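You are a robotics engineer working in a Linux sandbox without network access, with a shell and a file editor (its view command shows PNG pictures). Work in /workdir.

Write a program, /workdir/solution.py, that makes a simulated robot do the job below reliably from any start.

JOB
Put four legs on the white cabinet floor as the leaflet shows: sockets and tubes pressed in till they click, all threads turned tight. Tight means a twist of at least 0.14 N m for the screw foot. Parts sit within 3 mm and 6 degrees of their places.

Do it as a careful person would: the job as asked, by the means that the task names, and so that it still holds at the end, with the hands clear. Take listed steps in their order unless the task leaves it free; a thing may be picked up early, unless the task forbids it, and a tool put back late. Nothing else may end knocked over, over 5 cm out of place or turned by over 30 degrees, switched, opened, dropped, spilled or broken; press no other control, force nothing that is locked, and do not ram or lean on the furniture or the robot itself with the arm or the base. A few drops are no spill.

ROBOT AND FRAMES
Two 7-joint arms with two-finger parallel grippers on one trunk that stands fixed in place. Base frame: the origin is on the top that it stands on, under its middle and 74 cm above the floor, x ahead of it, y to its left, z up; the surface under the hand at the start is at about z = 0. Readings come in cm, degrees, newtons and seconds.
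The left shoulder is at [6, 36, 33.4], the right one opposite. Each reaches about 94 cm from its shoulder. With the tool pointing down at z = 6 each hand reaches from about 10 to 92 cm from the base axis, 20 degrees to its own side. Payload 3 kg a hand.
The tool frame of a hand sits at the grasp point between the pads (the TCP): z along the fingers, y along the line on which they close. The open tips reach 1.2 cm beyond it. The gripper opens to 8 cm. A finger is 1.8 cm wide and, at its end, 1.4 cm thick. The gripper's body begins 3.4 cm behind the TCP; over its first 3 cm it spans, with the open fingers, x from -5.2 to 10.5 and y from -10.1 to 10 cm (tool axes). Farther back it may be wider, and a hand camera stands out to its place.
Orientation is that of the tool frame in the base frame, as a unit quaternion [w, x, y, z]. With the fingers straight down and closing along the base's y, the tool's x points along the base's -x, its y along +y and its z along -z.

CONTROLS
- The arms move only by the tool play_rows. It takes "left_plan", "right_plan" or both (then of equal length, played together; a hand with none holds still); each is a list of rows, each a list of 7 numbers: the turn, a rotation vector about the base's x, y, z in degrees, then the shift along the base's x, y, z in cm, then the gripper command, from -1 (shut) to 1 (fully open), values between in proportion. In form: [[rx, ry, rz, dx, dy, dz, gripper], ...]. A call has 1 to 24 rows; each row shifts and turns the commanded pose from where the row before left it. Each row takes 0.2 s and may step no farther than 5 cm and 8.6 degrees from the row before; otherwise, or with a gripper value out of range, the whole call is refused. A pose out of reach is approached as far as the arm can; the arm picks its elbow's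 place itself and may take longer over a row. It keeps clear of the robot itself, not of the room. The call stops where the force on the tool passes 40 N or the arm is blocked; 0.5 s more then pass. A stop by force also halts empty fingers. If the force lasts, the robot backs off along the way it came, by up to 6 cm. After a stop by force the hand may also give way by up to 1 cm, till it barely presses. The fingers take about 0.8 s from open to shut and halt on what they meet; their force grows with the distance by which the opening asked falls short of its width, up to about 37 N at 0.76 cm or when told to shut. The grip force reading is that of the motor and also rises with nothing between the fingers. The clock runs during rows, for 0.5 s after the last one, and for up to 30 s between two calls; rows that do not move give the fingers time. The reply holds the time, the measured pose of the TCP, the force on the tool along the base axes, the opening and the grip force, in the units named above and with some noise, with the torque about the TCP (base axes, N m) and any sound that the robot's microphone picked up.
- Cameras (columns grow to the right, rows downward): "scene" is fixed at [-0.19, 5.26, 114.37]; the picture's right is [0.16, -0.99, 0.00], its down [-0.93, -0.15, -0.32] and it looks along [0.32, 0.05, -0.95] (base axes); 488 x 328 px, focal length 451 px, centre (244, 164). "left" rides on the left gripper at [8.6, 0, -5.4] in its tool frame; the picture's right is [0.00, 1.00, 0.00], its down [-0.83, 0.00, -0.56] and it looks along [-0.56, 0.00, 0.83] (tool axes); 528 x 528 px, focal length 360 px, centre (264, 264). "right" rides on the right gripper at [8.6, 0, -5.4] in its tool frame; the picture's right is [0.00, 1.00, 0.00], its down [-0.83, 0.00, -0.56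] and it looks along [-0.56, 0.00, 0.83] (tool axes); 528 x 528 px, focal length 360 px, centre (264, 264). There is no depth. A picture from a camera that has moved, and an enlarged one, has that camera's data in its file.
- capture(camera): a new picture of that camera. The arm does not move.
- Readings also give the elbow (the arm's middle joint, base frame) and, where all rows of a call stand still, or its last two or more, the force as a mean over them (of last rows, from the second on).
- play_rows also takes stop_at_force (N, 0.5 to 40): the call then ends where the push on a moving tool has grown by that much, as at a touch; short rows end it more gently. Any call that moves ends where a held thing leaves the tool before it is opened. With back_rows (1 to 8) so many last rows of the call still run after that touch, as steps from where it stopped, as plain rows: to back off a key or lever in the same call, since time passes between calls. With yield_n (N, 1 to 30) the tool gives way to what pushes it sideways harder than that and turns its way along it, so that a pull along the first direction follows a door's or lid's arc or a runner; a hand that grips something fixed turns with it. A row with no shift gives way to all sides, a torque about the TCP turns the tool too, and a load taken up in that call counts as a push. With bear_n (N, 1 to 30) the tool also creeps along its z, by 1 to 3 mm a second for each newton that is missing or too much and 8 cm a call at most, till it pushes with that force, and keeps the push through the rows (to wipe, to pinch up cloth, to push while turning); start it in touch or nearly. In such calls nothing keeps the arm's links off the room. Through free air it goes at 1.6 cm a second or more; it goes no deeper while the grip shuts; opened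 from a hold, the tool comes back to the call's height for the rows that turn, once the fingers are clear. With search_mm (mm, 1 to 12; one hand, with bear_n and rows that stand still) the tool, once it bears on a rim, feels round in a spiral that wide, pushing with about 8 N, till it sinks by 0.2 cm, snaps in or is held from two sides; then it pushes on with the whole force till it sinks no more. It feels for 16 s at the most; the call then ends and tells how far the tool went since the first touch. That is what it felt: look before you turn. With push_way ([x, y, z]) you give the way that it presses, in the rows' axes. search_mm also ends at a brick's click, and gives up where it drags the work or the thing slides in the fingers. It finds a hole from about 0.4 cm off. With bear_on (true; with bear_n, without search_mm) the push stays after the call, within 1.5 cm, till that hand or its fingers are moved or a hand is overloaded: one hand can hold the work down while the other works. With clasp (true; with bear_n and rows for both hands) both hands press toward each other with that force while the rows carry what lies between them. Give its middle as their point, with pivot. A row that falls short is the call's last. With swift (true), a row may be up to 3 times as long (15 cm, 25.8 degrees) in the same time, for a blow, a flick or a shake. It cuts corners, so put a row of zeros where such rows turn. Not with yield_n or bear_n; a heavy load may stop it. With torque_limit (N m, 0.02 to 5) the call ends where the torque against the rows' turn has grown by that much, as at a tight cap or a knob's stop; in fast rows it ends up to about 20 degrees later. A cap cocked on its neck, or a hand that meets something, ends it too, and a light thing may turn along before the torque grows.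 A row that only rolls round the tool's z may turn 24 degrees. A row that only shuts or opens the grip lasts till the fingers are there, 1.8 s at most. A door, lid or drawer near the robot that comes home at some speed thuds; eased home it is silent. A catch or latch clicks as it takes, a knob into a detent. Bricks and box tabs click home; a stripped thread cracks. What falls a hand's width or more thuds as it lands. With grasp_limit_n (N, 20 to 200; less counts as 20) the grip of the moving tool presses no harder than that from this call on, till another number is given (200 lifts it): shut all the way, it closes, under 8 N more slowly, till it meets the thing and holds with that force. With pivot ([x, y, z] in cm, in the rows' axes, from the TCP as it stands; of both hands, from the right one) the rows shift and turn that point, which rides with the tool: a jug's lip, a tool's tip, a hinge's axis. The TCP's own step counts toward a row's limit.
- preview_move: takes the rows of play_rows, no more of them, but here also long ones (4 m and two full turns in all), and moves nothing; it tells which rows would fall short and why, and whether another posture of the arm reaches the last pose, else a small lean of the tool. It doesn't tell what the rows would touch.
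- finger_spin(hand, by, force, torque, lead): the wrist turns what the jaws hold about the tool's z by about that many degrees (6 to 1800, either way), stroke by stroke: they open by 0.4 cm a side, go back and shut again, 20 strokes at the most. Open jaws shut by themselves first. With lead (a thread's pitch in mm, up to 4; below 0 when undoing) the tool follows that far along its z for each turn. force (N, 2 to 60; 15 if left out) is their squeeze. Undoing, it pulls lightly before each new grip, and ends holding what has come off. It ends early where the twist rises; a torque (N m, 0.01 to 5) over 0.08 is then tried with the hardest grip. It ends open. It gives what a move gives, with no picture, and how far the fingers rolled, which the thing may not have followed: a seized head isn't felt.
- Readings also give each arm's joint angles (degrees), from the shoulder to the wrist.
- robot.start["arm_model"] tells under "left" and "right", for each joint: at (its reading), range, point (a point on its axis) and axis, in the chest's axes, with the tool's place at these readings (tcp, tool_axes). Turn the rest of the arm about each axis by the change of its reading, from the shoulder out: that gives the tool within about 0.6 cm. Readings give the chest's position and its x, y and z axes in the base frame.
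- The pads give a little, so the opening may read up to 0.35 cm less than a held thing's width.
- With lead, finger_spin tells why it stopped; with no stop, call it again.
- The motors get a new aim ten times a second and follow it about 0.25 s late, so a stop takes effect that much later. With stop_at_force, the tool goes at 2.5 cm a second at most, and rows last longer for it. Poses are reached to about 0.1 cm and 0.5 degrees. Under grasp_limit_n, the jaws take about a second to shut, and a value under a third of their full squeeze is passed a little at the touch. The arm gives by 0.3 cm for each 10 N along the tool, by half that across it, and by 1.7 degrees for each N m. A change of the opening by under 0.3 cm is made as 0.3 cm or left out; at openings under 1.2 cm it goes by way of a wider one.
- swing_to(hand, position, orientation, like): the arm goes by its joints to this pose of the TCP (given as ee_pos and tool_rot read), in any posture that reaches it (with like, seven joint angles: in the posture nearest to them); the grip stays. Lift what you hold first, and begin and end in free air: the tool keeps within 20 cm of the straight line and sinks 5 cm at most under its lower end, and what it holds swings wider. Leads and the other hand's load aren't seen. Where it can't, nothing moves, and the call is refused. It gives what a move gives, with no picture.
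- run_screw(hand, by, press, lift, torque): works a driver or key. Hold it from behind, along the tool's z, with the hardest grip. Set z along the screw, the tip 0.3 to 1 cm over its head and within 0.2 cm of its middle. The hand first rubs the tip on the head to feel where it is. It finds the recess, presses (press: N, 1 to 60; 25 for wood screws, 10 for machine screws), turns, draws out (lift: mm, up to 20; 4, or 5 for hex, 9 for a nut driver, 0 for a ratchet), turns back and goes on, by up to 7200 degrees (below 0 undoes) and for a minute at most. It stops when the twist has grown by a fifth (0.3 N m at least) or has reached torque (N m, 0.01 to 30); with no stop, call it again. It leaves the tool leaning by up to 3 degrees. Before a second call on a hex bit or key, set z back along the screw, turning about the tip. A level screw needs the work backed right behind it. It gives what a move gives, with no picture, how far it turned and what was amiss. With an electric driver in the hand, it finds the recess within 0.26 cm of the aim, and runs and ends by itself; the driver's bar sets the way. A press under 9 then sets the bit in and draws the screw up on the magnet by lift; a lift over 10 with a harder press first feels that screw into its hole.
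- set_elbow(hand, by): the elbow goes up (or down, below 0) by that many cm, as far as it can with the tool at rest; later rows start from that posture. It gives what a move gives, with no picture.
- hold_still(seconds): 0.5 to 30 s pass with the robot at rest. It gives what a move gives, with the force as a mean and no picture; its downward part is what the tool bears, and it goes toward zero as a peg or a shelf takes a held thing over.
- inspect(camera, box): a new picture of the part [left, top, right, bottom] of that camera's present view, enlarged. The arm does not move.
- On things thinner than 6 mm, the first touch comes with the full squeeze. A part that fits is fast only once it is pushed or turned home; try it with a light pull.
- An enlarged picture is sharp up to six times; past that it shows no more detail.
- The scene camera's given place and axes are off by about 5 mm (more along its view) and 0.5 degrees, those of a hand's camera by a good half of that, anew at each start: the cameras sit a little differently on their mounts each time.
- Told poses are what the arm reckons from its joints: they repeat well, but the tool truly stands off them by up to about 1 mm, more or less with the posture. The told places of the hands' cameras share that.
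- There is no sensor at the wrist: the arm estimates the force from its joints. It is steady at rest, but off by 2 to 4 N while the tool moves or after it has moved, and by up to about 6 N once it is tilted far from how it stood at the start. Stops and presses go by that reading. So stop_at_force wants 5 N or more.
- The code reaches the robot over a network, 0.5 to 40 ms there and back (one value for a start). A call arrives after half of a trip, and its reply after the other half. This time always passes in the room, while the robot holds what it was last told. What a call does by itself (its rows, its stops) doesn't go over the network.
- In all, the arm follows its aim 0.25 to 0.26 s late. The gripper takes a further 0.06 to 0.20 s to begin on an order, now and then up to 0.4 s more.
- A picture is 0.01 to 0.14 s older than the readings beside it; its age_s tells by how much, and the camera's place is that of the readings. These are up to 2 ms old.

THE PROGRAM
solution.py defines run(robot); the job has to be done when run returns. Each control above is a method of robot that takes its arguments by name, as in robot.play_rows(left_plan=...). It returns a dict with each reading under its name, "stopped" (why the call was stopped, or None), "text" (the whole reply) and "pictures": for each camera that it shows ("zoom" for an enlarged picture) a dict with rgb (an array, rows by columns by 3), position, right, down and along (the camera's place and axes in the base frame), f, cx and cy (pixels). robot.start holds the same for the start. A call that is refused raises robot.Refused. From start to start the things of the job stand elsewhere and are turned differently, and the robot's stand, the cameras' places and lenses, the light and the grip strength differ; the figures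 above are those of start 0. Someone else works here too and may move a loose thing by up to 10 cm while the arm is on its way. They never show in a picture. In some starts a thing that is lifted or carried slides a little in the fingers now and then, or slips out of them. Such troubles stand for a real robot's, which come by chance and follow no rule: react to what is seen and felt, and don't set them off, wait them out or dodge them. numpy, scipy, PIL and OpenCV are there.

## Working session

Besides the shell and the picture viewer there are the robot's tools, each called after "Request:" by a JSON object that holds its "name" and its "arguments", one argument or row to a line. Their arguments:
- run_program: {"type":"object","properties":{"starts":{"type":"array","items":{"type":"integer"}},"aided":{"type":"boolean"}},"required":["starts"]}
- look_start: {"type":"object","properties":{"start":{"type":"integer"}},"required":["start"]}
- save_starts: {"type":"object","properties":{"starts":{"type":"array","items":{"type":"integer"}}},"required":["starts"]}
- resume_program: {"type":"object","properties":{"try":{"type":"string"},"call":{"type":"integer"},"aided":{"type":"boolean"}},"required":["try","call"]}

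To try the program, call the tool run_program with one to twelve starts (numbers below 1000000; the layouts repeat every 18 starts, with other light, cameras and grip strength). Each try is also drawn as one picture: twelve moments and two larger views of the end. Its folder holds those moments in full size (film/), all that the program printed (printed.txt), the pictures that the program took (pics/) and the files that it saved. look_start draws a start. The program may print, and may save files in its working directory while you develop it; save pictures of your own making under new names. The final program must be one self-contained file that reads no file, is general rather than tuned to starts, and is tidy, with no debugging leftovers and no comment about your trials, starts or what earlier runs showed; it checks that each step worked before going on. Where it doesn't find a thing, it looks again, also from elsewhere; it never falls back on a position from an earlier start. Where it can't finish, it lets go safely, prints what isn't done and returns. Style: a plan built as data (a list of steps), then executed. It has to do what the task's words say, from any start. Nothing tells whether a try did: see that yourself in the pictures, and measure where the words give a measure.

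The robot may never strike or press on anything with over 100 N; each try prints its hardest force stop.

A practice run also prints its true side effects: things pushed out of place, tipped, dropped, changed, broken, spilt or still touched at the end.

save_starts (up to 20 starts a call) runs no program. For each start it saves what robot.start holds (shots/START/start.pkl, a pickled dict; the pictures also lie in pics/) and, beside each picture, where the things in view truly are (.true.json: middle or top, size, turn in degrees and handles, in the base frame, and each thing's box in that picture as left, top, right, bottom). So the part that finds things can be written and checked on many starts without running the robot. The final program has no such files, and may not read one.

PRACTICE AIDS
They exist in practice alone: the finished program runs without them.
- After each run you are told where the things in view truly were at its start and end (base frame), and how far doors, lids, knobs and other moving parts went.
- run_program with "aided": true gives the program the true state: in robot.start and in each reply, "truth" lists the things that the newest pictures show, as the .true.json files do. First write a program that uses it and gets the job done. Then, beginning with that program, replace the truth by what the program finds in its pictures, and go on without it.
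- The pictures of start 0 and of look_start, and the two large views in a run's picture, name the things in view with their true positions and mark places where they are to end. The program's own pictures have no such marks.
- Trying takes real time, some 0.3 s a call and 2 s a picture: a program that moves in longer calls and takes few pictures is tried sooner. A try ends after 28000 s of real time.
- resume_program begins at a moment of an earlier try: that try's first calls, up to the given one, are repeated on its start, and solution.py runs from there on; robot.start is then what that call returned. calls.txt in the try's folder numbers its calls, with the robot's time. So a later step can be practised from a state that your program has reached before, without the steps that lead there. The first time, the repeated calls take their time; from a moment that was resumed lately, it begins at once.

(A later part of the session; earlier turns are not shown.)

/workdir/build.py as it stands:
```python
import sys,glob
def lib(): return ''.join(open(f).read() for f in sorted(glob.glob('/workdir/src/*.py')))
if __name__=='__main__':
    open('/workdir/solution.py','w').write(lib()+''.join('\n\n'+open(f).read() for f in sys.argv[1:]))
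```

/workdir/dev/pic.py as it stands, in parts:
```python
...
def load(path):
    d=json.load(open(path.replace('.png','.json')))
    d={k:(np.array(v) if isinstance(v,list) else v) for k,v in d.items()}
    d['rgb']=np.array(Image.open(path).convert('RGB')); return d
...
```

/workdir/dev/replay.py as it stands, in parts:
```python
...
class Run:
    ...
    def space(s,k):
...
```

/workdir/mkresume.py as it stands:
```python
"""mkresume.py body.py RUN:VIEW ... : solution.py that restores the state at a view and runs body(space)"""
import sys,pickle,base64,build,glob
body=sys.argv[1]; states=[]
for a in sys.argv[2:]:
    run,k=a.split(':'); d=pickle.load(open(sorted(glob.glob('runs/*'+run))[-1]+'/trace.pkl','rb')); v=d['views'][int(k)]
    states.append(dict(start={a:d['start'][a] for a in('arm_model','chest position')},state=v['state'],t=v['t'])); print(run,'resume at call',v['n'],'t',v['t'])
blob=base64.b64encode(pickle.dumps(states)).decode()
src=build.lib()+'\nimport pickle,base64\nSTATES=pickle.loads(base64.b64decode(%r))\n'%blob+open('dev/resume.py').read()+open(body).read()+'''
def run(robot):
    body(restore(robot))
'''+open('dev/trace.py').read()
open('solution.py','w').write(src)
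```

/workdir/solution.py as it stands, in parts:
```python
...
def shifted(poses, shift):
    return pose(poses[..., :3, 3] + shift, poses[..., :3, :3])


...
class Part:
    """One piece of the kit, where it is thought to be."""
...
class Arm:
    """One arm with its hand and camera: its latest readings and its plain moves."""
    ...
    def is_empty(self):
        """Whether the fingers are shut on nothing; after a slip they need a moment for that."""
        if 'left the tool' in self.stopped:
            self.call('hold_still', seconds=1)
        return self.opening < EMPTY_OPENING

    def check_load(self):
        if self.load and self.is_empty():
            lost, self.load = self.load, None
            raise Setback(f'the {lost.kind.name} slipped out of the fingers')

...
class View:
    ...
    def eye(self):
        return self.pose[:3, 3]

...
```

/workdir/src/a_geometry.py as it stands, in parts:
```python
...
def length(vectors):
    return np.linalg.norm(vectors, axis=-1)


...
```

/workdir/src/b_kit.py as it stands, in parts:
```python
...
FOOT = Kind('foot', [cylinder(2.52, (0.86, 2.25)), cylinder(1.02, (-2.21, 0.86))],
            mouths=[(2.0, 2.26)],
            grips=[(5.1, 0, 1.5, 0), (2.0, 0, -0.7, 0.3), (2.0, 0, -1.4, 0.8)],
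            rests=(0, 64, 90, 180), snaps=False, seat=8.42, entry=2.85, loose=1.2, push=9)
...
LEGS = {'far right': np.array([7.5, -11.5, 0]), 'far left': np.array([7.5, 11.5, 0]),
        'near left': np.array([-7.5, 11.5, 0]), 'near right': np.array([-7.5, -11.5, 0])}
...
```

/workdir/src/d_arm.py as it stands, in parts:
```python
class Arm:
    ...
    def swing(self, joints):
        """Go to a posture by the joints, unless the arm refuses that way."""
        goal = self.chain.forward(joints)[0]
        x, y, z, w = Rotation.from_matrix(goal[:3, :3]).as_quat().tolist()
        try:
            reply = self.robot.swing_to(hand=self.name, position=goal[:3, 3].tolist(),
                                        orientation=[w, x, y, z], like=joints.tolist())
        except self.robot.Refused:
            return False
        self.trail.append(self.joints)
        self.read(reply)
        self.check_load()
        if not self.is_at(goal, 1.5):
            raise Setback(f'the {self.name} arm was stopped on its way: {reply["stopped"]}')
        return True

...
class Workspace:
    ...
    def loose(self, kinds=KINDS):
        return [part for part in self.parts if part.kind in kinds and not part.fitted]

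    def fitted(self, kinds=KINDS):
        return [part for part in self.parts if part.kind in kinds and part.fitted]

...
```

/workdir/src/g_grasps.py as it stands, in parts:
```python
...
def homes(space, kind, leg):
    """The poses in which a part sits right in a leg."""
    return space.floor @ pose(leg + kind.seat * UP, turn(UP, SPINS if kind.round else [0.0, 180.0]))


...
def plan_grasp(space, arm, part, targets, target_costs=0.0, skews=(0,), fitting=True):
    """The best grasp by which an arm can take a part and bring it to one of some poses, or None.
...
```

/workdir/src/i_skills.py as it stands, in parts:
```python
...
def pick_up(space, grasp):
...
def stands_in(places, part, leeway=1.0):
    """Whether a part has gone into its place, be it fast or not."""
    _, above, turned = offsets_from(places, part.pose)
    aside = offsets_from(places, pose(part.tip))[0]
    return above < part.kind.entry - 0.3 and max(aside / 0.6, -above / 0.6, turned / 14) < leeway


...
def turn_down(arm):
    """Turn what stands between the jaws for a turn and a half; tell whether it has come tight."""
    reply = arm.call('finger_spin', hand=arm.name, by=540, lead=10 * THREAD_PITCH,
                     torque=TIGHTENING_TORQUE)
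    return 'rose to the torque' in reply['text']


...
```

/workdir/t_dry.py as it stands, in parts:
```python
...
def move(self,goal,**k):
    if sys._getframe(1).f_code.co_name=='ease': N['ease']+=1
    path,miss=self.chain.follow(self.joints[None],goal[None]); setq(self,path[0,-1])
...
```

```bash
cd /workdir && cat dev/resume.py; cat > dev/body_slip.py <<'E'
def body(space):
    kind=FOOT; arm=space.arms[0]
    part=min(space.loose([kind]),key=lambda p:length(p.middle-[46.67,-12.47,3.76]))
    leg=[l for l in LEGS.values() if not any(stands_in(homes(space,kind,l),p) for p in space.fitted([kind]))][0]
    places=homes(space,kind,leg)
    grasp=plan_grasp(space,arm,part,places)
    try:
        pick_up(space,grasp); print('held, opening',arm.opening)
    except Setback as e: print('Setback:',e,'opening',arm.opening,'misses',len(space.misses))
E
python mkresume.py dev/body_slip.py 060_start376:86
```

```text
# resume helper: rebuild the workspace from a saved view state and go on with the plan
def restore(robot):
    d=min(STATES,key=lambda d:abs(d['t']-robot.start['time']))
    for key in ('arm_model','chest position'):
        if key not in robot.start: robot.start[key]=d['start'][key]
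    st=d['state']; w=Workspace(robot); S=lambda v:v and Solid(*v)
    w.floor=st['floor']; w.bench=S(st['bench']); w.screen=S(st['screen']); w.furniture=[S(v) for v in st['furniture']]; w.leaflet=[S(v) for v in st['leaflet']]; w.misses=list(st['misses'])
    w.parts=[Part([q for q in KINDS if q.name==n][0],P.copy(),f,q) for n,P,f,q in st['parts']]
    for a,e in zip(w.arms,st['arms']):
        for key in('camera_error','white','hold','grip','gripped'): setattr(a,key,e[key])
        a.load=None if e['load'] is None else w.parts[e['load']]
    return w
060_start376 resume at call 445 t 737.7
```

Request:
{"name": "resume_program", "arguments": {
  "try": "060_start376",
  "call": 446,
  "aided": true
}}

```text
start 376: the program ran to its end; ended at 748 s after 5 calls; force stops 0; side effects: plinth foot3 is still touched; picture: runs/062_start376/film.png
truly, at the start (base frame, cm): leg socket middle [28.0, 36.5, 3.8], turned -90.0 degrees; leg socket middle [28.0, 47.0, 3.8], turned -90.0 degrees; leg socket middle [18.0, -22.4, 2.8], turned 16.0 degrees; leg socket middle [30.8, -29.9, 2.9], turned -7.0 degrees; leg tube middle [38.0, 36.5, 5.6], turned -90.0 degrees; leg tube middle [63.5, 40.2, 1.7], turned 8.0 degrees; leg tube middle [38.0, -12.5, 5.6], turned -90.0 degrees; leg tube middle [39.2, -27.0, 3.2], turned 71.0 degrees; screw foot middle [45.2, 32.4, 3.8], turned -180.0 degrees; screw foot middle [49.2, 51.4, 3.8], turned 174.0 degrees; screw foot middle [46.7, -12.5, 3.8], turned -90.0 degrees; screw foot middle [48.1, -29.7, 3.8], turned 131.0 degrees; leg leaflet middle [65.4, 10.5, 13.3], turned -91.0 degrees; cabinet floor middle [33.7, 12.0, 2.4], turned -90.0 degrees; leg kit board middle [35.5, 12.0, 1.8], turned -90.0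 degrees
truly, at the end (base frame, cm): leg socket middle [26.2, 0.5, 4.3], turned -90.0 degrees; leg socket middle [41.2, 0.5, 4.3], turned -90.0 degrees; leg tube middle [26.2, 0.5, 8.3], turned 19.0 degrees; screw foot middle [49.2, 51.4, 3.8], turned 174.0 degrees; screw foot middle [46.7, -12.5, 10.1], turned -90.0 degrees; screw foot middle [48.1, -29.7, 3.8], turned 131.0 degrees; leg kit board middle [35.5, 12.0, 1.8], turned -90.0 degrees; leg leaflet middle [65.4, 10.4, 13.3], turned -91.0 degrees; cabinet floor middle [33.7, 12.0, 2.4], turned -90.0 degrees
held, opening 5.08
```

```bash
cd /workdir && python build.py && cat > t_slip.py <<'E'
import pickle, solution as S, numpy as np, glob
start=pickle.load(open(sorted(glob.glob('shots/*/start.pkl'))[0],'rb'))
class R:
    class Refused(Exception): pass
    def __init__(s): s.start=start; s.calls=[]; s.after=0.0
    def reply(s,o,stopped): return {**start,'left_opening':o,'stopped':stopped,'text':''}
    def play_rows(s,**k): s.calls.append('play'); return s.reply(*s.next)
    def hold_still(s,**k): s.calls.append('hold'); return s.reply(s.after,None)
for nxt,after in (((1.98,'stopped in row 2 (left hand): the held thing left the tool'),0.0),((1.98,'stopped in row 2 (left hand): the held thing left the tool'),1.9),((5.1,None),5.1)):
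    r=R(); r.next=nxt; r.after=after; a=S.Arm(r,'left',[]); a.load=S.Part(S.FOOT,np.eye(4)); a.hold=np.eye(4)
    a.move(S.shifted(a.tool,5*S.UP)); e=a.is_empty()
    try: a.check_load(); out='held'
    except S.Setback as x: out=str(x)
    print(e,out,r.calls)
E
OMP_NUM_THREADS=1 python t_slip.py; grep -h -o "stopped[^']*left the tool" runs/060_start376/log.txt | head -2; for i in 0 3; do OMP_NUM_THREADS=1 timeout 280 python t_dry.py $i | tail -3; done; python build.py; awk 'length>100' solution.py; grep -n "open(\|pickle\|truth\|import " solution.py
```

```text
True the foot slipped out of the fingers ['play', 'hold']
False held ['play', 'hold']
False held ['play']
stopped in row 3 (left hand): the held thing left the tool
    check [(44, -30), (44, 60), (44, -150), (44, -90)]
    check [(44, -60), (44, 30), (44, 120), (44, -150)]
    {'hops': 144, 'ease': 0, 'views': 18, 'cost': np.float64(70.2), 'screw': 'llrl'} 47s
    check [(44, -30), (44, 60), (44, -150), (44, -90)]
    check [(44, -60), (44, 30), (44, 120), (44, -150)]
    {'hops': 143, 'ease': 0, 'views': 18, 'cost': np.float64(49.3), 'screw': 'llrl'} 46s
9:import contextlib
10:import functools
11:import itertools
12:from dataclasses import dataclass, field
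14:import cv2
15:import numpy as np
16:from scipy.optimize import least_squares
17:from scipy.sparse.csgraph import dijkstra
18:from scipy.spatial.distance import cdist
19:from scipy.spatial.transform import Rotation
1609:def ways_into_the_open(space, part):
1626:    ways, costs, ground = ways_into_the_open(space, part)
```

```bash
cd /workdir && cp solution.py solution_063.py && cp -r src src_bak063 && md5sum solution.py && wc -l solution.py && tail -5 solution.py
```

```text
291ff94b4bf9cb99c9ed46da5fbfa9d9  solution.py
2294 solution.py
        not_done.append(f'draw the arms back ({setback})')
    if not_done:
        print(f'Not done: {"; ".join(not_done)}.')
    else:
        print('All four legs are fitted and tight.')
```

Request:
{"name": "run_program", "arguments": {
  "starts": [278,279,280,281,282,283,284,285,286,287,288,289]
}}

```text
start 278: the program ran to its end; ended at 1428 s after 636 calls; force stops 1, the hardest at 40 N; side effects: none; picture: runs/063_start278/film.png
truly, at the start (base frame, cm): leg socket middle [28.0, 26.5, 3.8], turned -90.0 degrees; leg socket middle [36.0, 47.2, 2.0], turned 95.0 degrees; leg socket middle [18.6, -23.0, 2.8], turned 66.0 degrees; leg socket middle [27.4, -40.0, 2.9], turned -179.0 degrees; leg tube middle [40.6, 30.9, 3.2], turned -81.0 degrees; leg tube middle [46.4, 44.6, 3.2], turned 105.0 degrees; leg tube middle [41.7, -18.9, 3.2], turned -166.0 degrees; leg tube middle [42.9, -37.7, 3.2], turned 9.0 degrees; screw foot middle [47.2, 29.8, 3.8], turned -19.0 degrees; screw foot middle [46.7, 37.0, 3.8], turned -90.0 degrees; screw foot middle [49.9, -29.6, 3.8], turned 95.0 degrees; screw foot middle [51.6, -39.8, 3.8], turned 57.0 degrees; leg leaflet middle [63.2, 4.9, 13.3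], turned -90.0 degrees
truly, at the end (base frame, cm): leg socket middle [41.2, -9.5, 4.3], turned -90.0 degrees; leg socket middle [41.2, 13.5, 4.3], turned 90.0 degrees; leg socket middle [26.2, 13.5, 4.3], turned -90.0 degrees; leg socket middle [26.2, -9.5, 4.3], turned 90.0 degrees; leg tube middle [26.2, 13.5, 8.3], turned -30.0 degrees; leg tube middle [41.2, 13.5, 8.3], turned 76.0 degrees; leg tube middle [26.2, -9.5, 8.3], turned 135.0 degrees; leg tube middle [41.2, -9.5, 8.3], turned -90.0 degrees; screw foot middle [26.2, 13.5, 11.7], turned -49.0 degrees; screw foot middle [26.2, -9.5, 11.7], turned -148.0 degrees; screw foot middle [41.2, 13.5, 11.7], turned 151.0 degrees; screw foot middle [41.2, -9.5, 11.7], turned 120.0 degrees
All four legs are fitted and tight.

start 279: the program ran to its end; ended at 1427 s after 662 calls; force stops 0; side effects: none; picture: runs/063_start279/film.png
truly, at the start (base frame, cm): leg socket middle [28.0, 26.5, 3.8], turned -90.0 degrees; leg socket middle [28.0, 37.0, 3.8], turned -90.0 degrees; leg socket middle [26.2, -43.0, 2.0], turned -95.0 degrees; leg socket middle [20.3, -27.0, 2.9], turned 75.0 degrees; leg tube middle [42.3, 33.3, 3.2], turned -13.0 degrees; leg tube middle [34.6, 43.9, 3.2], turned -57.0 degrees; leg tube middle [42.7, -26.5, 3.2], turned -7.0 degrees; leg tube middle [52.7, -47.2, 1.7], turned 147.0 degrees; screw foot middle [46.7, 26.5, 3.8], turned -90.0 degrees; screw foot middle [51.1, 37.0, 3.8], turned 22.0 degrees; screw foot middle [46.7, -22.5, 3.8], turned -90.0 degrees; leg leaflet middle [63.3, 6.8, 13.3], turned -90.0 degrees; cabinet floor middle [33.7, 2.0, 2.4], turned -90.0 degrees; leg kit board middle [35.5, 2.0, 1.8], turned -90.0 degrees
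truly, at the end (base frame, cm): leg socket middle [41.2, -9.5, 4.3], turned -90.0 degrees; leg socket middle [41.2, 13.5, 4.3], turned -90.0 degrees; leg socket middle [26.2, 13.5, 4.3], turned -90.0 degrees; leg socket middle [26.2, -9.5, 4.3], turned 90.0 degrees; leg tube middle [26.2, -9.5, 8.3], turned -75.0 degrees; leg tube middle [41.2, -9.5, 8.3], turned -121.0 degrees; leg tube middle [26.2, 13.5, 8.3], turned -120.0 degrees; leg tube middle [41.2, 13.5, 8.3], turned -71.0 degrees; screw foot middle [26.2, 13.5, 11.7], turned -90.0 degrees; screw foot middle [41.2, -9.5, 11.7], turned -68.0 degrees; screw foot middle [41.2, 13.5, 11.7], turned -63.0 degrees; screw foot middle [26.2, -9.5, 11.7], turned 125.0 degrees
All four legs are fitted and tight.

start 280: the program ran to its end; ended at 1516 s after 732 calls; force stops 0; side effects: none; picture: runs/063_start280/film.png
truly, at the start (base frame, cm): leg socket middle [28.0, 26.5, 3.8], turned -90.0 degrees; leg socket middle [28.0, 37.0, 3.8], turned -90.0 degrees; leg socket middle [26.2, -43.1, 2.0], turned 89.0 degrees; leg socket middle [19.0, -33.1, 2.8], turned -130.0 degrees; leg tube middle [38.0, 26.5, 5.6], turned -90.0 degrees; leg tube middle [26.5, 44.3, 3.2], turned 127.0 degrees; leg tube middle [44.4, -27.1, 3.2], turned -122.0 degrees; leg tube middle [48.5, -40.3, 3.2], turned 80.0 degrees; screw foot middle [46.8, 31.8, 3.8], turned 126.0 degrees; screw foot middle [46.9, 40.9, 3.8], turned -148.0 degrees; screw foot middle [46.4, -19.2, 3.8], turned -1.0 degrees; screw foot middle [39.5, -39.5, 3.8], turned 165.0 degrees; leg leaflet middle [63.7, -0.4, 13.3], turned -90.0 degrees; cabinet floor middle [33.7, 2.0, 2.4], turned -90.0 degrees; leg kit board middle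 [35.5, 2.0, 1.8], turned -90.0 degrees
truly, at the end (base frame, cm): leg socket middle [41.2, -9.5, 4.3], turned -90.0 degrees; leg socket middle [41.2, 13.5, 4.3], turned -90.0 degrees; leg socket middle [26.2, 13.5, 4.3], turned 90.0 degrees; leg socket middle [26.2, -9.5, 4.3], turned -90.0 degrees; leg tube middle [41.2, -9.5, 8.3], turned 135.0 degrees; leg tube middle [26.2, 13.5, 8.3], turned -61.0 degrees; leg tube middle [26.2, -9.5, 8.3], turned 45.0 degrees; leg tube middle [41.2, 13.5, 8.3], turned -65.0 degrees; screw foot middle [41.2, 13.5, 11.7], turned 107.0 degrees; screw foot middle [26.2, -9.5, 11.7], turned 152.0 degrees; screw foot middle [41.2, -9.5, 11.7], turned 16.0 degrees; screw foot middle [26.2, 13.5, 11.7], turned -74.0 degrees
All four legs are fitted and tight.

start 281: the program ran to its end; ended at 1983 s after 933 calls; force stops 5, the hardest at 44 N; side effects: none; picture: runs/063_start281/film.png
truly, at the start (base frame, cm): leg socket middle [28.0, 26.5, 3.8], turned -90.0 degrees; leg socket middle [28.0, 37.0, 3.8], turned -90.0 degrees; leg socket middle [36.0, -41.7, 2.8], turned 42.0 degrees; leg socket middle [24.3, -35.5, 3.8], turned -143.0 degrees; leg tube middle [38.0, 26.5, 5.6], turned -90.0 degrees; leg tube middle [27.2, 45.3, 3.2], turned -170.0 degrees; leg tube middle [19.6, -20.2, 3.2], turned 116.0 degrees; leg tube middle [50.3, -48.2, 1.7], turned 107.0 degrees; screw foot middle [47.8, 32.9, 3.8], turned -146.0 degrees; screw foot middle [47.3, 54.7, 2.3], turned 173.0 degrees; screw foot middle [49.9, -26.9, 3.8], turned 22.0 degrees; screw foot middle [42.1, -30.8, 3.8], turned 93.0 degrees; leg leaflet middle [65.1, 2.4, 13.3], turned -89.0 degrees; cabinet floor middle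 [33.7, 2.0, 2.4], turned -90.0 degrees; leg kit board middle [35.5, 2.0, 1.8], turned -90.0 degrees
truly, at the end (base frame, cm): leg socket middle [41.5, -9.4, 4.3], turned -90.0 degrees; leg socket middle [26.4, 13.5, 4.3], turned -90.0 degrees; leg socket middle [41.4, 13.6, 4.3], turned 90.0 degrees; leg socket middle [26.5, -9.5, 4.3], turned 91.0 degrees; leg tube middle [41.5, -9.4, 8.3], turned -120.0 degrees; leg tube middle [26.4, 13.5, 8.3], turned -44.0 degrees; leg tube middle [26.5, -9.5, 8.3], turned -25.0 degrees; leg tube middle [41.4, 13.6, 8.3], turned 98.0 degrees; screw foot middle [41.5, -9.4, 11.7], turned -159.0 degrees; screw foot middle [26.5, -9.5, 11.7], turned 161.0 degrees; screw foot middle [41.4, 13.6, 11.7], turned 71.0 degrees; screw foot middle [26.4, 13.5, 11.7], turned 141.0 degrees
Setback in "press in the near right socket": a tube no longer lies where it was seen.
Setback in "press in the near right tube": the right arm was stopped on its way: stopped (right hand): the force on the tool passed its limit at 44 N (the readings are from after the stop); the commanded pose is now the measured one.
All four legs are fitted and tight.

start 282: the program ran to its end; ended at 1641 s after 799 calls; force stops 0; side effects: none; picture: runs/063_start282/film.png
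truly, at the start (base frame, cm): leg socket middle [28.0, 36.5, 3.8], turned -90.0 degrees; leg socket middle [28.0, 47.0, 3.8], turned -90.0 degrees; leg socket middle [28.0, -12.5, 3.8], turned -90.0 degrees; leg socket middle [14.4, -19.8, 2.4], turned 152.0 degrees; leg tube middle [38.5, 40.6, 3.2], turned -89.0 degrees; leg tube middle [38.0, 53.9, 3.2], turned -95.0 degrees; leg tube middle [40.0, -8.5, 3.2], turned -94.0 degrees; leg tube middle [40.9, -29.4, 3.2], turned 75.0 degrees; screw foot middle [46.1, 39.6, 3.8], turned 151.0 degrees; screw foot middle [46.6, 54.1, 3.8], turned 179.0 degrees; screw foot middle [46.7, -17.9, 3.8], turned 111.0 degrees; screw foot middle [47.5, -29.3, 3.8], turned 120.0 degrees; leg leaflet middle [65.3, 13.8, 13.3], turned -91.0 degrees; cabinet floor middle [33.7, 12.0, 2.4], turned -90.0 degrees; leg kit board middle [35.5, 12.0, 1.8], turned -90.0 degrees
truly, at the end (base frame, cm): leg socket middle [41.2, 23.5, 4.3], turned -90.0 degrees; leg socket middle [26.2, 23.5, 4.3], turned -90.0 degrees; leg socket middle [41.2, 0.5, 4.3], turned -90.0 degrees; leg socket middle [26.2, 0.5, 4.3], turned -90.0 degrees; leg tube middle [26.2, 23.5, 8.3], turned -155.0 degrees; leg tube middle [41.2, 23.5, 8.3], turned 51.0 degrees; leg tube middle [26.2, 0.5, 8.3], turned -78.0 degrees; leg tube middle [41.2, 0.5, 8.3], turned -74.0 degrees; screw foot middle [26.2, 0.5, 11.7], turned 33.0 degrees; screw foot middle [41.2, 23.5, 11.7], turned 92.0 degrees; screw foot middle [41.2, 0.5, 11.7], turned 111.0 degrees; screw foot middle [26.2, 23.5, 11.7], turned 165.0 degrees
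Setback in "press in the far right socket": the socket slipped out of the fingers.
All four legs are fitted and tight.

start 283: the program ran to its end; ended at 1534 s after 708 calls; force stops 2, the hardest at 42 N; side effects: none; picture: runs/063_start283/film.png
truly, at the start (base frame, cm): leg socket middle [28.0, 26.5, 3.8], turned -90.0 degrees; leg socket middle [28.0, 37.0, 3.8], turned -90.0 degrees; leg socket middle [20.7, -35.2, 3.5], turned -174.0 degrees; leg socket middle [36.4, -40.0, 2.8], turned -172.0 degrees; leg tube middle [42.3, 24.0, 3.2], turned -171.0 degrees; leg tube middle [46.5, 47.8, 2.4], turned -164.0 degrees; leg tube middle [38.0, -22.5, 5.6], turned -90.0 degrees; leg tube middle [38.0, -33.0, 5.6], turned -90.0 degrees; screw foot middle [39.5, 33.6, 3.8], turned -53.0 degrees; screw foot middle [30.7, 56.2, 2.3], turned 44.0 degrees; screw foot middle [46.7, -22.5, 3.8], turned -90.0 degrees; screw foot middle [49.8, -34.3, 3.8], turned 42.0 degrees; leg leaflet middle [64.7, -5.4, 13.3], turned -87.0 degrees
truly, at the end (base frame, cm): leg socket middle [41.2, -9.5, 4.3], turned -90.0 degrees; leg socket middle [41.2, 13.5, 4.3], turned -90.0 degrees; leg socket middle [26.2, -9.5, 4.3], turned 90.0 degrees; leg socket middle [26.2, 13.5, 4.3], turned -90.0 degrees; leg tube middle [26.2, -9.5, 8.3], turned -35.0 degrees; leg tube middle [26.2, 13.5, 8.3], turned 152.0 degrees; leg tube middle [41.2, -9.5, 8.3], turned -75.0 degrees; leg tube middle [41.2, 13.5, 8.3], turned 30.0 degrees; screw foot middle [26.2, 13.5, 11.7], turned -97.0 degrees; screw foot middle [26.2, -9.5, 11.7], turned -48.0 degrees; screw foot middle [41.2, -9.5, 11.7], turned -88.0 degrees; screw foot middle [41.2, 13.5, 11.7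], turned 103.0 degrees
All four legs are fitted and tight.

start 284: the program ran to its end; ended at 1698 s after 818 calls; force stops 2, the hardest at 41 N; side effects: none; picture: runs/063_start284/film.png
truly, at the start (base frame, cm): leg socket middle [28.0, 36.5, 3.8], turned -90.0 degrees; leg socket middle [40.5, 55.5, 2.8], turned 54.0 degrees; leg socket middle [35.0, -32.1, 2.8], turned -25.0 degrees; leg socket middle [19.5, -23.4, 3.6], turned -7.0 degrees; leg tube middle [38.0, 36.5, 5.6], turned -90.0 degrees; leg tube middle [38.0, -12.5, 5.6], turned -90.0 degrees; leg tube middle [51.2, -27.8, 3.2], turned -54.0 degrees; screw foot middle [46.7, 36.5, 3.8], turned -90.0 degrees; screw foot middle [50.6, 51.4, 3.8], turned -4.0 degrees; screw foot middle [47.6, -15.6, 3.8], turned 58.0 degrees; screw foot middle [43.8, -33.6, 1.9], turned -179.0 degrees; leg leaflet middle [65.4, 12.9, 13.3], turned -93.0 degrees; cabinet floor middle [33.7, 12.0, 2.4], turned -90.0 degrees; leg kit board middle [35.5, 12.0, 1.8], turned -90.0 degrees
truly, at the end (base frame, cm): leg socket middle [26.2, 23.5, 4.3], turned -90.0 degrees; leg socket middle [41.2, 0.5, 4.3], turned -90.0 degrees; leg socket middle [41.2, 23.5, 4.3], turned -90.0 degrees; leg socket middle [26.2, 0.5, 4.3], turned -90.0 degrees; leg tube middle [41.2, 23.5, 8.3], turned -120.0 degrees; leg tube middle [26.2, 0.5, 8.3], turned 60.0 degrees; leg tube middle [41.2, 0.5, 8.3], turned -89.0 degrees; leg tube middle [26.2, 23.5, 8.3], turned -74.0 degrees; screw foot middle [26.2, 0.5, 11.7], turned -131.0 degrees; screw foot middle [41.2, 23.5, 11.7], turned -1.0 degrees; screw foot middle [41.2, 0.5, 11.7], turned 88.0 degrees; screw foot middle [26.2, 23.5, 11.7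], turned 4.0 degrees
Setback in "press in the near left tube": the tube slipped out of the fingers.
Setback in "press in the near left tube": the tube slipped out of the fingers.
All four legs are fitted and tight.

start 285: the program ran to its end; ended at 1518 s after 703 calls; force stops 1, the hardest at 40 N; side effects: none; picture: runs/063_start285/film.png
truly, at the start (base frame, cm): leg socket middle [28.0, 36.5, 3.8], turned -90.0 degrees; leg socket middle [30.0, 55.2, 2.8], turned 166.0 degrees; leg socket middle [23.8, -13.0, 3.8], turned -2.0 degrees; leg socket middle [21.2, -24.5, 3.5], turned -6.0 degrees; leg tube middle [43.8, 42.2, 3.2], turned 119.0 degrees; leg tube middle [34.0, 69.3, 1.7], turned 121.0 degrees; leg tube middle [39.8, -18.1, 3.2], turned 58.0 degrees; leg tube middle [48.5, -28.3, 3.2], turned 137.0 degrees; screw foot middle [46.7, 36.5, 3.8], turned -90.0 degrees; screw foot middle [49.4, 54.3, 3.8], turned 173.0 degrees; screw foot middle [47.2, -17.6, 3.8], turned -41.0 degrees; screw foot middle [39.3, -28.7, 3.8], turned 90.0 degrees; leg leaflet middle [65.5, 14.3, 13.3], turned -88.0 degrees
truly, at the end (base frame, cm): leg socket middle [26.2, 23.6, 4.3], turned -90.0 degrees; leg socket middle [41.2, 23.5, 4.3], turned 90.0 degrees; leg socket middle [41.2, 0.5, 4.3], turned 90.0 degrees; leg socket middle [26.2, 0.6, 4.3], turned -90.0 degrees; leg tube middle [26.2, 23.6, 8.3], turned -108.0 degrees; leg tube middle [41.2, 23.5, 8.3], turned -117.0 degrees; leg tube middle [26.2, 0.6, 8.3], turned -20.0 degrees; leg tube middle [41.2, 0.5, 8.3], turned 126.0 degrees; screw foot middle [41.2, 23.5, 11.7], turned -135.0 degrees; screw foot middle [26.2, 0.6, 11.7], turned 86.0 degrees; screw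 foot middle [41.2, 0.5, 11.7], turned -40.0 degrees; screw foot middle [26.2, 23.6, 11.7], turned 106.0 degrees
All four legs are fitted and tight.

start 286: the program ran to its end; ended at 1498 s after 705 calls; force stops 2, the hardest at 42 N; side effects: none; picture: runs/063_start286/film.png
truly, at the start (base frame, cm): leg socket middle [28.0, 36.5, 3.8], turned -90.0 degrees; leg socket middle [28.0, 47.0, 3.8], turned -90.0 degrees; leg socket middle [18.0, -22.4, 2.8], turned 16.0 degrees; leg socket middle [30.8, -29.9, 2.9], turned -7.0 degrees; leg tube middle [38.0, 36.5, 5.6], turned -90.0 degrees; leg tube middle [63.5, 40.2, 1.7], turned 8.0 degrees; leg tube middle [38.0, -12.5, 5.6], turned -90.0 degrees; leg tube middle [39.2, -27.0, 3.2], turned 71.0 degrees; screw foot middle [45.2, 32.4, 3.8], turned -180.0 degrees; screw foot middle [49.2, 51.4, 3.8], turned 174.0 degrees; screw foot middle [46.7, -12.5, 3.8], turned -90.0 degrees; screw foot middle [48.1, -29.7, 3.8], turned 131.0 degrees; leg leaflet middle [65.4, 10.5, 13.3], turned -91.0 degrees; cabinet floor middle [33.7, 12.0, 2.4], turned -90.0 degrees; leg kit board middle [35.5, 12.0, 1.8], turned -90.0 degrees
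truly, at the end (base frame, cm): leg socket middle [26.2, 23.5, 4.3], turned -90.0 degrees; leg socket middle [26.2, 0.5, 4.3], turned -90.0 degrees; leg socket middle [41.2, 23.5, 4.3], turned -90.0 degrees; leg socket middle [41.2, 0.5, 4.3], turned -90.0 degrees; leg tube middle [41.2, 23.5, 8.3], turned -122.0 degrees; leg tube middle [26.2, 0.5, 8.3], turned -86.0 degrees; leg tube middle [41.2, 0.5, 8.3], turned -105.0 degrees; leg tube middle [26.2, 23.5, 8.3], turned -73.0 degrees; screw foot middle [26.2, 0.5, 11.7], turned 135.0 degrees; screw foot middle [41.2, 23.5, 11.7], turned 174.0 degrees; screw foot middle [41.2, 0.5, 11.7], turned -61.0 degrees; screw foot middle [26.2, 23.5, 11.7], turned 132.0 degrees
All four legs are fitted and tight.

start 287: the program ran to its end; ended at 1510 s after 684 calls; force stops 1, the hardest at 40 N; side effects: none; picture: runs/063_start287/film.png
truly, at the start (base frame, cm): leg socket middle [28.0, 36.5, 3.8], turned -90.0 degrees; leg socket middle [28.0, 47.0, 3.8], turned -90.0 degrees; leg socket middle [24.5, -16.2, 3.5], turned 75.0 degrees; leg socket middle [22.4, -25.7, 3.5], turned -158.0 degrees; leg tube middle [38.0, 36.5, 5.6], turned -90.0 degrees; leg tube middle [46.6, 52.2, 3.2], turned -42.0 degrees; leg tube middle [33.8, -8.2, 3.2], turned 167.0 degrees; leg tube middle [38.0, -23.0, 5.6], turned -90.0 degrees; screw foot middle [46.7, 36.5, 3.8], turned -90.0 degrees; screw foot middle [62.2, 45.2, 2.3], turned 41.0 degrees; screw foot middle [45.7, -19.5, 3.8], turned 62.0 degrees; screw foot middle [41.6, -30.5, 3.8], turned -37.0 degrees; leg leaflet middle [64.5, 12.2, 13.3], turned -89.0 degrees; cabinet floor middle [33.7, 12.0, 2.4], turned -90.0 degrees; leg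 kit board middle [35.5, 12.0, 1.8], turned -90.0 degrees
truly, at the end (base frame, cm): leg socket middle [41.2, 23.5, 4.3], turned -90.0 degrees; leg socket middle [26.2, 23.5, 4.3], turned -90.0 degrees; leg socket middle [41.2, 0.5, 4.3], turned 90.0 degrees; leg socket middle [26.2, 0.5, 4.3], turned 90.0 degrees; leg tube middle [41.2, 23.5, 8.3], turned -120.0 degrees; leg tube middle [26.2, 23.5, 8.3], turned -60.0 degrees; leg tube middle [26.2, 0.5, 8.3], turned 45.0 degrees; leg tube middle [41.2, 0.5, 8.3], turned -75.0 degrees; screw foot middle [41.2, 23.5, 11.7], turned -147.0 degrees; screw foot middle [26.2, 0.5, 11.7], turned -11.0 degrees; screw foot middle [41.2, 0.5, 11.7], turned 92.0 degrees; screw foot middle [26.2, 23.5, 11.7], turned -35.0 degrees
All four legs are fitted and tight.

start 288: the program ran to its end; ended at 1472 s after 691 calls; force stops 1, the hardest at 41 N; side effects: none; picture: runs/063_start288/film.png
truly, at the start (base frame, cm): leg socket middle [28.0, 36.5, 3.8], turned -90.0 degrees; leg socket middle [30.6, 54.7, 3.6], turned -80.0 degrees; leg socket middle [28.0, -12.5, 3.8], turned -90.0 degrees; leg socket middle [21.6, -31.5, 2.8], turned -142.0 degrees; leg tube middle [39.7, 41.2, 3.2], turned -91.0 degrees; leg tube middle [49.4, 52.1, 3.2], turned -163.0 degrees; leg tube middle [35.3, -8.2, 3.2], turned 72.0 degrees; leg tube middle [38.0, -30.7, 3.2], turned 118.0 degrees; screw foot middle [46.7, 36.5, 3.8], turned -90.0 degrees; screw foot middle [50.4, 44.5, 3.8], turned -137.0 degrees; screw foot middle [49.9, -8.6, 3.8], turned 95.0 degrees; screw foot middle [47.2, -27.0, 3.8], turned 122.0 degrees; leg leaflet middle [65.3, 14.8, 13.3], turned -90.0 degrees; cabinet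 floor middle [33.7, 12.0, 2.4], turned -90.0 degrees; leg kit board middle [35.5, 12.0, 1.8], turned -90.0 degrees
truly, at the end (base frame, cm): leg socket middle [26.2, 23.5, 4.3], turned -90.0 degrees; leg socket middle [41.2, 23.5, 4.3], turned -90.0 degrees; leg socket middle [41.2, 0.5, 4.3], turned -90.0 degrees; leg socket middle [26.2, 0.5, 4.3], turned 90.0 degrees; leg tube middle [26.2, 0.5, 8.3], turned 15.0 degrees; leg tube middle [41.2, 0.5, 8.3], turned -169.0 degrees; leg tube middle [26.2, 23.5, 8.3], turned 49.0 degrees; leg tube middle [41.2, 23.5, 8.3], turned -121.0 degrees; screw foot middle [26.2, 23.5, 11.7], turned -44.0 degrees; screw foot middle [41.2, 0.5, 11.7], turned 150.0 degrees; screw foot middle [41.2, 23.5, 11.7], turned 124.0 degrees; screw foot middle [26.2, 0.5, 11.7], turned 169.0 degrees
All four legs are fitted and tight.

start 289: the program ran to its end; ended at 1554 s after 718 calls; force stops 2, the hardest at 42 N; side effects: none; picture: runs/063_start289/film.png
truly, at the start (base frame, cm): leg socket middle [28.0, 36.5, 3.8], turned -90.0 degrees; leg socket middle [28.0, 47.0, 3.8], turned -90.0 degrees; leg socket middle [31.2, -18.3, 3.5], turned -115.0 degrees; leg socket middle [19.6, -22.7, 2.8], turned 114.0 degrees; leg tube middle [38.0, 36.5, 5.6], turned -90.0 degrees; leg tube middle [46.8, 53.1, 3.2], turned 73.0 degrees; leg tube middle [39.3, -17.3, 3.2], turned 75.0 degrees; leg tube middle [39.9, -27.0, 3.2], turned 86.0 degrees; screw foot middle [49.9, 37.1, 3.8], turned 11.0 degrees; screw foot middle [50.8, 45.8, 3.8], turned 81.0 degrees; screw foot middle [46.1, -9.3, 3.8], turned -10.0 degrees; screw foot middle [61.5, -25.4, 2.3], turned -67.0 degrees; leg leaflet middle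 [65.3, 18.6, 13.3], turned -88.0 degrees; cabinet floor middle [33.7, 12.0, 2.4], turned -90.0 degrees; leg kit board middle [35.5, 12.0, 1.8], turned -90.0 degrees
truly, at the end (base frame, cm): leg socket middle [26.2, 23.5, 4.3], turned -90.0 degrees; leg socket middle [26.2, 0.5, 4.3], turned -90.0 degrees; leg socket middle [41.2, 0.5, 4.3], turned -90.0 degrees; leg socket middle [41.2, 23.5, 4.3], turned 90.0 degrees; leg tube middle [41.2, 0.5, 8.3], turned -165.0 degrees; leg tube middle [26.2, 23.5, 8.3], turned -82.0 degrees; leg tube middle [26.2, 0.5, 8.3], turned -90.0 degrees; leg tube middle [41.2, 23.5, 8.3], turned -168.0 degrees; screw foot middle [26.2, 23.5, 11.7], turned -135.0 degrees; screw foot middle [41.2, 23.5, 11.7], turned 98.0 degrees; screw foot middle [41.2, 0.5, 11.7], turned 17.0 degrees; screw foot middle [26.2, 0.5, 11.7], turned 22.0 degrees
All four legs are fitted and tight.
```

View /workdir/runs/063_start281/film.png

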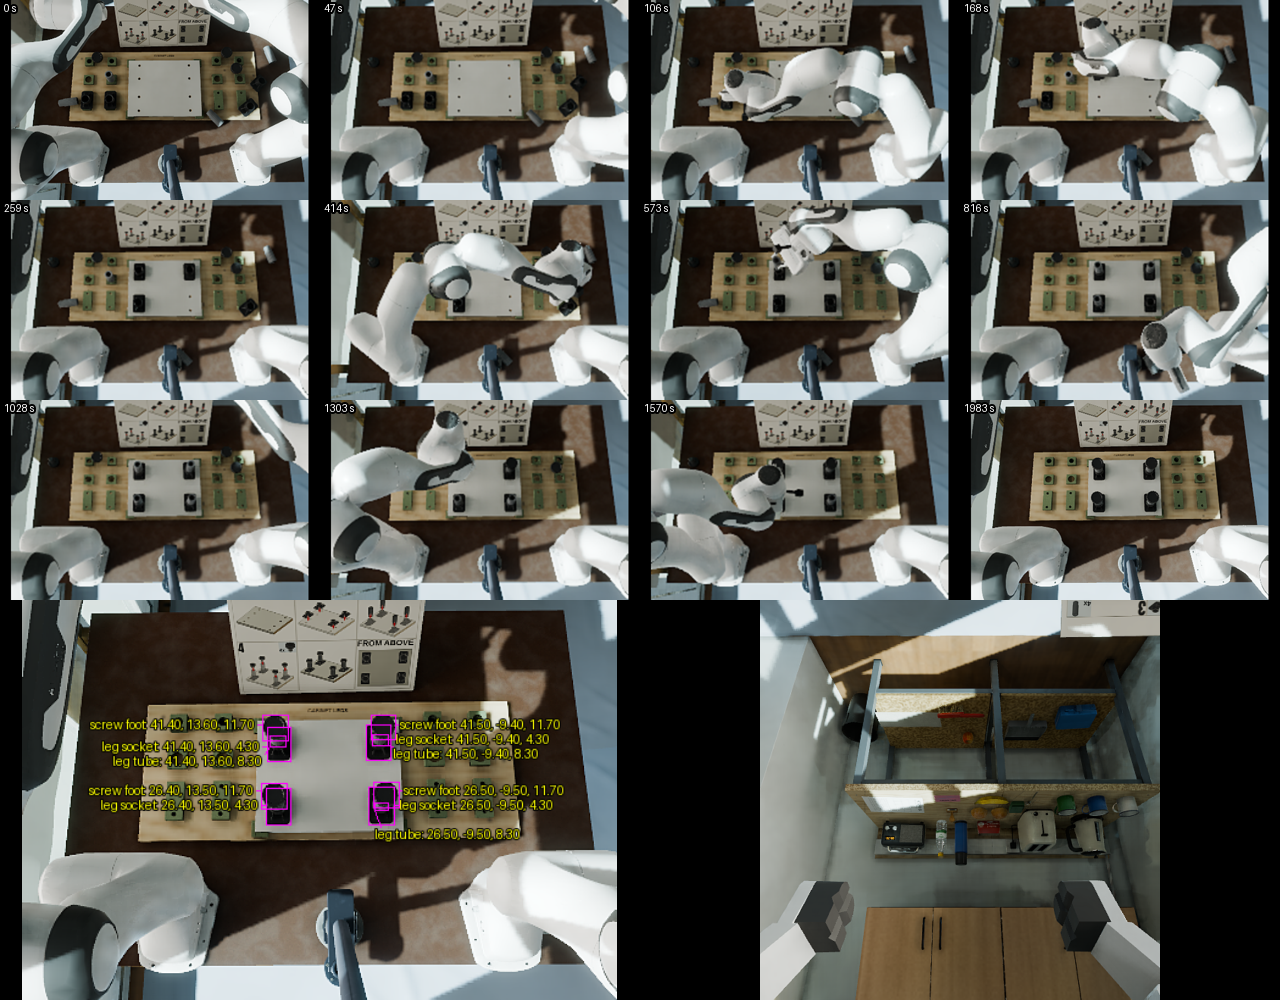

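```bash
cd /workdir && ls runs/063_start281 && ls runs/063_start281/pics | wc -l && ls runs/063_start281/film && cat runs/063_start281/printed.txt && head -5 runs/063_start281/calls.txt && awk '{print $4}' runs/063_start281/calls.txt | sed 's/swing_to/S/;s/play_rows/p/;s/hold_still/h/;s/capture/C/;s/finger_spin/F/' | tr -d '\n' | fold -w 100; cat mont.py
```

```text
calls.txt
film
film.png
pics
printed.txt
solution.py
366
00_0s.png
01_47s.png
02_106s.png
03_168s.png
04_259s.png
05_414s.png
06_573s.png
07_816s.png
08_1028s.png
09_1303s.png
10_1570s.png
11_1983s.png
Setback in "press in the near right socket": a tube no longer lies where it was seen.
Setback in "press in the near right tube": the right arm was stopped on its way: stopped (right hand): the force on the tool passed its limit at 44 N (the readings are from after the stop); the commanded pose is now the measured one.
All four legs are fitted and tight.
1 2.8 s play_rows
2 6.7 s play_rows
3 9.2 s swing_to
4 11.1 s swing_to
5 12.1 s hold_still
ppSShCShCShCShCShCShCShCShCShCShCSSShCShCShCShCShCShCShCShCShCShCShCSphCpppppSShCphCpppppppppShCShCS
phCppppppSShCphCppppppphCppSSSphCppppppSSShCShCSphCpppppShCphCpppppppppSSSShCShCShCShCShCShCShCShCSh
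CShCShCSSShCShCShCShCShCShCShCShCShCShCSSSSShCSSSSSSShCShCSphCppppppShCphCpppppppSSSShCShCSphCpppppS
hCphCppppppphCppSphCppppppShCShCSphCpppppSShCphCppppppppSShCShCSphCpppppShCphCppppppppSSSSShCShCSSph
CpppppShCShCShCShCShCShCShCShCShCSSShCShCShCShCShCShCShCShCShCShCSSSSSSShCSSphCppppppppSSSSSSSShCSSp
ppShCShCShCShCShCShCShCShCShCSSShCShCShCShCShCShCShCShCShCSSShCShCSphCpppppSShCphCpppppppppSSShCShCS
phCpppppShCphCppppppphCppSSphCppFppSphCpppppFppSphCpppppFpphCShCSShCSphCpppppSShCphCppppppphCppSSSph
CpppppFppSphCpppppFppSphCpppppFpphCSShCShCSphCpppppppSShCphCppppppphCppSSSSphCpppppFppSphCppFppSphCp
ppppFpphCShCShCSSphCpppppShCppppShCShCSphCpppppSShCphCppppppphCppSSSSphCppFppSphCpppppFppSphCpppppFp
phCShCShCSShCShCShCShCSSShCSShCSimport sys, cv2, numpy as np, glob
run=sys.argv[1]; cols=int(sys.argv[2]); w=int(sys.argv[3])
ims=[]
for n in sys.argv[4:]:
    f=glob.glob(f'runs/{run}/pics/{int(n):03d}_*.png')[0]
    im=cv2.resize(cv2.imread(f),(w,w),interpolation=cv2.INTER_AREA)
    cv2.putText(im,f.split('/')[-1][:-4],(4,16),0,0.55,(0,255,255),2); ims.append(im)
while len(ims)%cols: ims.append(0*ims[0])
cv2.imwrite('pics/m1.png',np.vstack([np.hstack(ims[i:i+cols]) for i in range(0,len(ims),cols)]))
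```

```bash
cd /workdir && sed -n 440,512p runs/063_start281/calls.txt | paste - - - ; ls runs/063_start281/pics | grep png | sed -n 100,135p | paste - - - - - -; cat runs/063_start281/pics/$(ls runs/063_start281/pics | grep json | sed -n 110p)
```

```text
440 723.0 s hold_still	441 723.0 s capture	442 724.3 s swing_to
443 725.3 s hold_still	444 725.3 s capture	445 728.1 s swing_to
446 729.1 s hold_still	447 729.1 s capture	448 730.6 s swing_to
449 731.6 s hold_still	450 731.6 s capture	451 733.5 s swing_to
452 734.5 s hold_still	453 734.5 s capture	454 736.9 s swing_to
455 737.9 s hold_still	456 737.9 s capture	457 740.3 s swing_to
458 741.3 s hold_still	459 741.4 s capture	460 743.1 s swing_to
461 744.2 s hold_still	462 744.2 s capture	463 774.9 s swing_to
464 775.9 s hold_still	465 775.9 s capture	466 798.4 s swing_to
467 800.4 s swing_to	468 809.8 s swing_to	469 814.6 s swing_to
470 816.1 s swing_to	471 817.8 s swing_to	472 819.9 s swing_to
473 821.0 s hold_still	474 821.0 s capture	475 829.6 s swing_to
476 832.7 s swing_to	477 833.9 s play_rows	478 834.9 s hold_still
479 834.9 s capture	480 836.6 s play_rows	481 837.5 s play_rows
482 840.4 s play_rows	483 841.2 s play_rows	484 841.9 s play_rows
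485 842.6 s play_rows	486 843.7 s play_rows	487 847.3 s play_rows
488 865.4 s swing_to	489 866.7 s swing_to	490 867.6 s swing_to
491 870.3 s swing_to	492 871.9 s swing_to	493 874.1 s swing_to
494 878.3 s swing_to	495 879.7 s swing_to	496 880.7 s hold_still
497 880.7 s capture	498 882.4 s swing_to	499 883.8 s swing_to
500 884.8 s play_rows	501 885.7 s play_rows	502 889.0 s play_rows
503 891.4 s swing_to	504 892.4 s hold_still	505 892.5 s capture
506 893.8 s swing_to	507 894.8 s hold_still	508 894.8 s capture
509 896.1 s swing_to	510 897.2 s hold_still	511 897.2 s capture
512 899.1 s swing_to		
498_right.png	501_right.png	504_right.png	507_right.png	510_right.png	514_right.png
524_right.png	529_right.png	549_right.png	557_right.png	560_right.png	563_right.png
566_right.png	569_right.png	572_right.png	575_right.png	579_right.png	582_right.png
587_left.png	590_left.png	593_left.png	596_left.png	599_left.png	602_left.png
605_left.png	608_left.png	611_left.png	617_right.png	620_right.png	624_right.png
633_right.png	636_right.png	651_left.png	654_left.png	658_left.png	666_left.png
{"position": [51.45, -28.2, 51.47], "right": [-0.8137, -0.5692, 0.118], "down": [-0.58, 0.7816, -0.2294], "along": [0.0384, -0.2551, -0.9661], "f": 360.3, "cx": 264.0, "cy": 264.0, "age_s": 0.024}
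```

```bash
cd /workdir && cat dev/replay.py; ls runs/053_start274 runs/054_start274; tail -30 runs/054_start274/solution.py | cut -c1-200
```

```text
import build,sys,pickle,glob,time,json; exec(build.lib()); exec(open('/workdir/dev/data.py').read())
class Run:
    def __init__(s,name):
        s.path=sorted(glob.glob('/workdir/runs/*'+name))[-1]; s.d=pickle.load(open(s.path+'/trace.pkl','rb')); s.views=s.d['views']
        s.pics=[f for f in sorted(glob.glob(s.path+'/pics/*.png'),key=lambda f:int(f.split('/')[-1].split('_')[0])) if not f.split('/')[-1].startswith('000_')][-len(s.views):]
    def space(s,k):
        st=s.views[k]['state']; r=Stub(); r.start=s.d['start']; w=Workspace(r); S=lambda v:v and Solid(*v)
        w.floor=st['floor']; w.bench=S(st['bench']); w.screen=S(st['screen']); w.furniture=[S(v) for v in st['furniture']]; w.leaflet=[S(v) for v in st['leaflet']]; w.misses=list(st['misses'])
        w.parts=[Part([q for q in KINDS if q.name==n][0],P.copy(),f,q) for n,P,f,q in st['parts']]
        for a,e in zip(w.arms,st['arms']):
            for key in('joints','tool','opening','camera_error','white','hold','grip'): setattr(a,key,e[key])
            a.load=None if e['load'] is None else w.parts[e['load']]
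        for a,e in zip(w.arms,st['arms']): a.gripped=e.get('gripped',e['hold'])
        return w
    def view(s,k,w=None,like=None):
        own=s.space(k); e=s.views[k]; a=own.arms[e['arm']=='right']; p=dict(e['pic']); p['rgb']=np.asarray(Image.open(s.pics[k]).convert('RGB'))
        v=View(p,a,own.other(a)); v.k=k; v.e=e; w=w or own; v.arm=w.arms[e['arm']=='right']
        if v.arm.white is not None: v.rate_pixels(w.floor,w.bench,w.leaflet)
        return w,v
    def truth(s,k,p):
        ts=[t for t in s.views[k]['truth'] if t['name'].endswith(p.kind.name)]
        return min(ts,key=lambda t:np.linalg.norm(p.middle-t['centre'])) if ts else None
def overlay(v,p,occ=(),crop=(84,168,444,528),z=1.4):
    im=255*np.clip(v.rgb/255,0,1)**0.6; M=np.array([[z,0,-z*crop[0]],[0,z,-z*crop[1]]]); im=cv2.warpAffine(im,M,(int(z*(crop[2]-crop[0])),int(z*(crop[3]-crop[1]))),flags=cv2.INTER_CUBIC)
    o=Outline(p,v,list(occ))
    for q,out in zip(v.project(place_points(p.pose,o.points))*z+M[:,2],o.outer): cv2.circle(im,tuple(np.round(q*8).astype(int)),10,(255,0,0) if out else (0,255,255),-1,shift=3)
    cv2.putText(im,'v%d'%v.k,(4,16),0,0.6,(255,255,0),2)
    return im
runs/053_start274:
calls.txt
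fault.txt
film
film.png
log.txt
pics
printed.txt
solution.py
trace.pkl

runs/054_start274:
calls.txt
film
film.png
pics
printed.txt
solution.py
st.pkl
import pickle
def run(robot):
    print(robot.start['text'])
    pickle.dump({k:v for k,v in robot.start.items() if k!='pictures'},open('st.pkl','wb'))
    robot.capture(camera='scene'); robot.capture(camera='left'); robot.capture(camera='right')
```

```bash
cd /workdir && ls runs/063_start281/pics | grep png | sed -n 86,104p | paste - - - - - -; python - <<'E'
import json,glob
for f in sorted(glob.glob('runs/063_start281/pics/*.json'),key=lambda f:int(f.split('/')[-1].split('_')[0]))[84:104]:
    d=json.load(open(f)); print(f.split('/')[-1],d['position'],d['along'])
E
```

```text
447_left.png	456_left.png	459_left.png	462_left.png	465_left.png	468_left.png
471_left.png	474_left.png	477_left.png	480_left.png	486_right.png	489_right.png
492_right.png	495_right.png	498_right.png	501_right.png	504_right.png	507_right.png
510_right.png					
442_left.json [-1.31, -12.99, 24.39] [0.1702, 0.2935, -0.9407]
447_left.json [8.98, -2.79, 18.32] [-0.1644, 0.0919, -0.9821]
456_left.json [53.22, 11.55, 53.12] [0.0078, 0.0468, -0.9989]
459_left.json [50.22, 30.4, 53.02] [0.0646, 0.2813, -0.9574]
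462_left.json [55.96, 40.45, 50.74] [0.1089, 0.186, -0.9765]
465_left.json [33.33, 30.16, 46.62] [0.05, 0.1272, -0.9906]
468_left.json [25.35, 27.67, 51.62] [-0.1048, 0.3371, -0.9356]
471_left.json [24.82, 13.93, 47.99] [-0.1056, 0.0051, -0.9945]
474_left.json [29.67, 2.12, 29.33] [0.1511, -0.0031, -0.9885]
477_left.json [29.63, 2.09, 29.34] [0.1528, 0.0017, -0.9883]
480_left.json [21.69, 10.1, 27.3] [0.4242, -0.2859, -0.8592]
486_right.json [50.81, -9.55, 52.17] [0.0491, -0.0044, -0.9988]
489_right.json [50.4, -24.75, 49.13] [0.0588, -0.3245, -0.9441]
492_right.json [55.14, -35.47, 52.43] [0.1184, -0.1921, -0.9742]
495_right.json [36.37, -25.08, 47.82] [-0.0198, -0.1421, -0.9897]
498_right.json [22.93, -28.25, 48.8] [-0.0698, -0.2702, -0.9603]
501_right.json [24.95, -7.27, 50.17] [-0.1098, -0.0476, -0.9928]
504_right.json [29.52, 2.15, 29.37] [0.1495, 0.0025, -0.9888]
507_right.json [29.54, 2.16, 29.39] [0.1519, -0.0011, -0.9884]
510_right.json [21.5, -5.84, 27.35] [0.4273, 0.2881, -0.8571]
```

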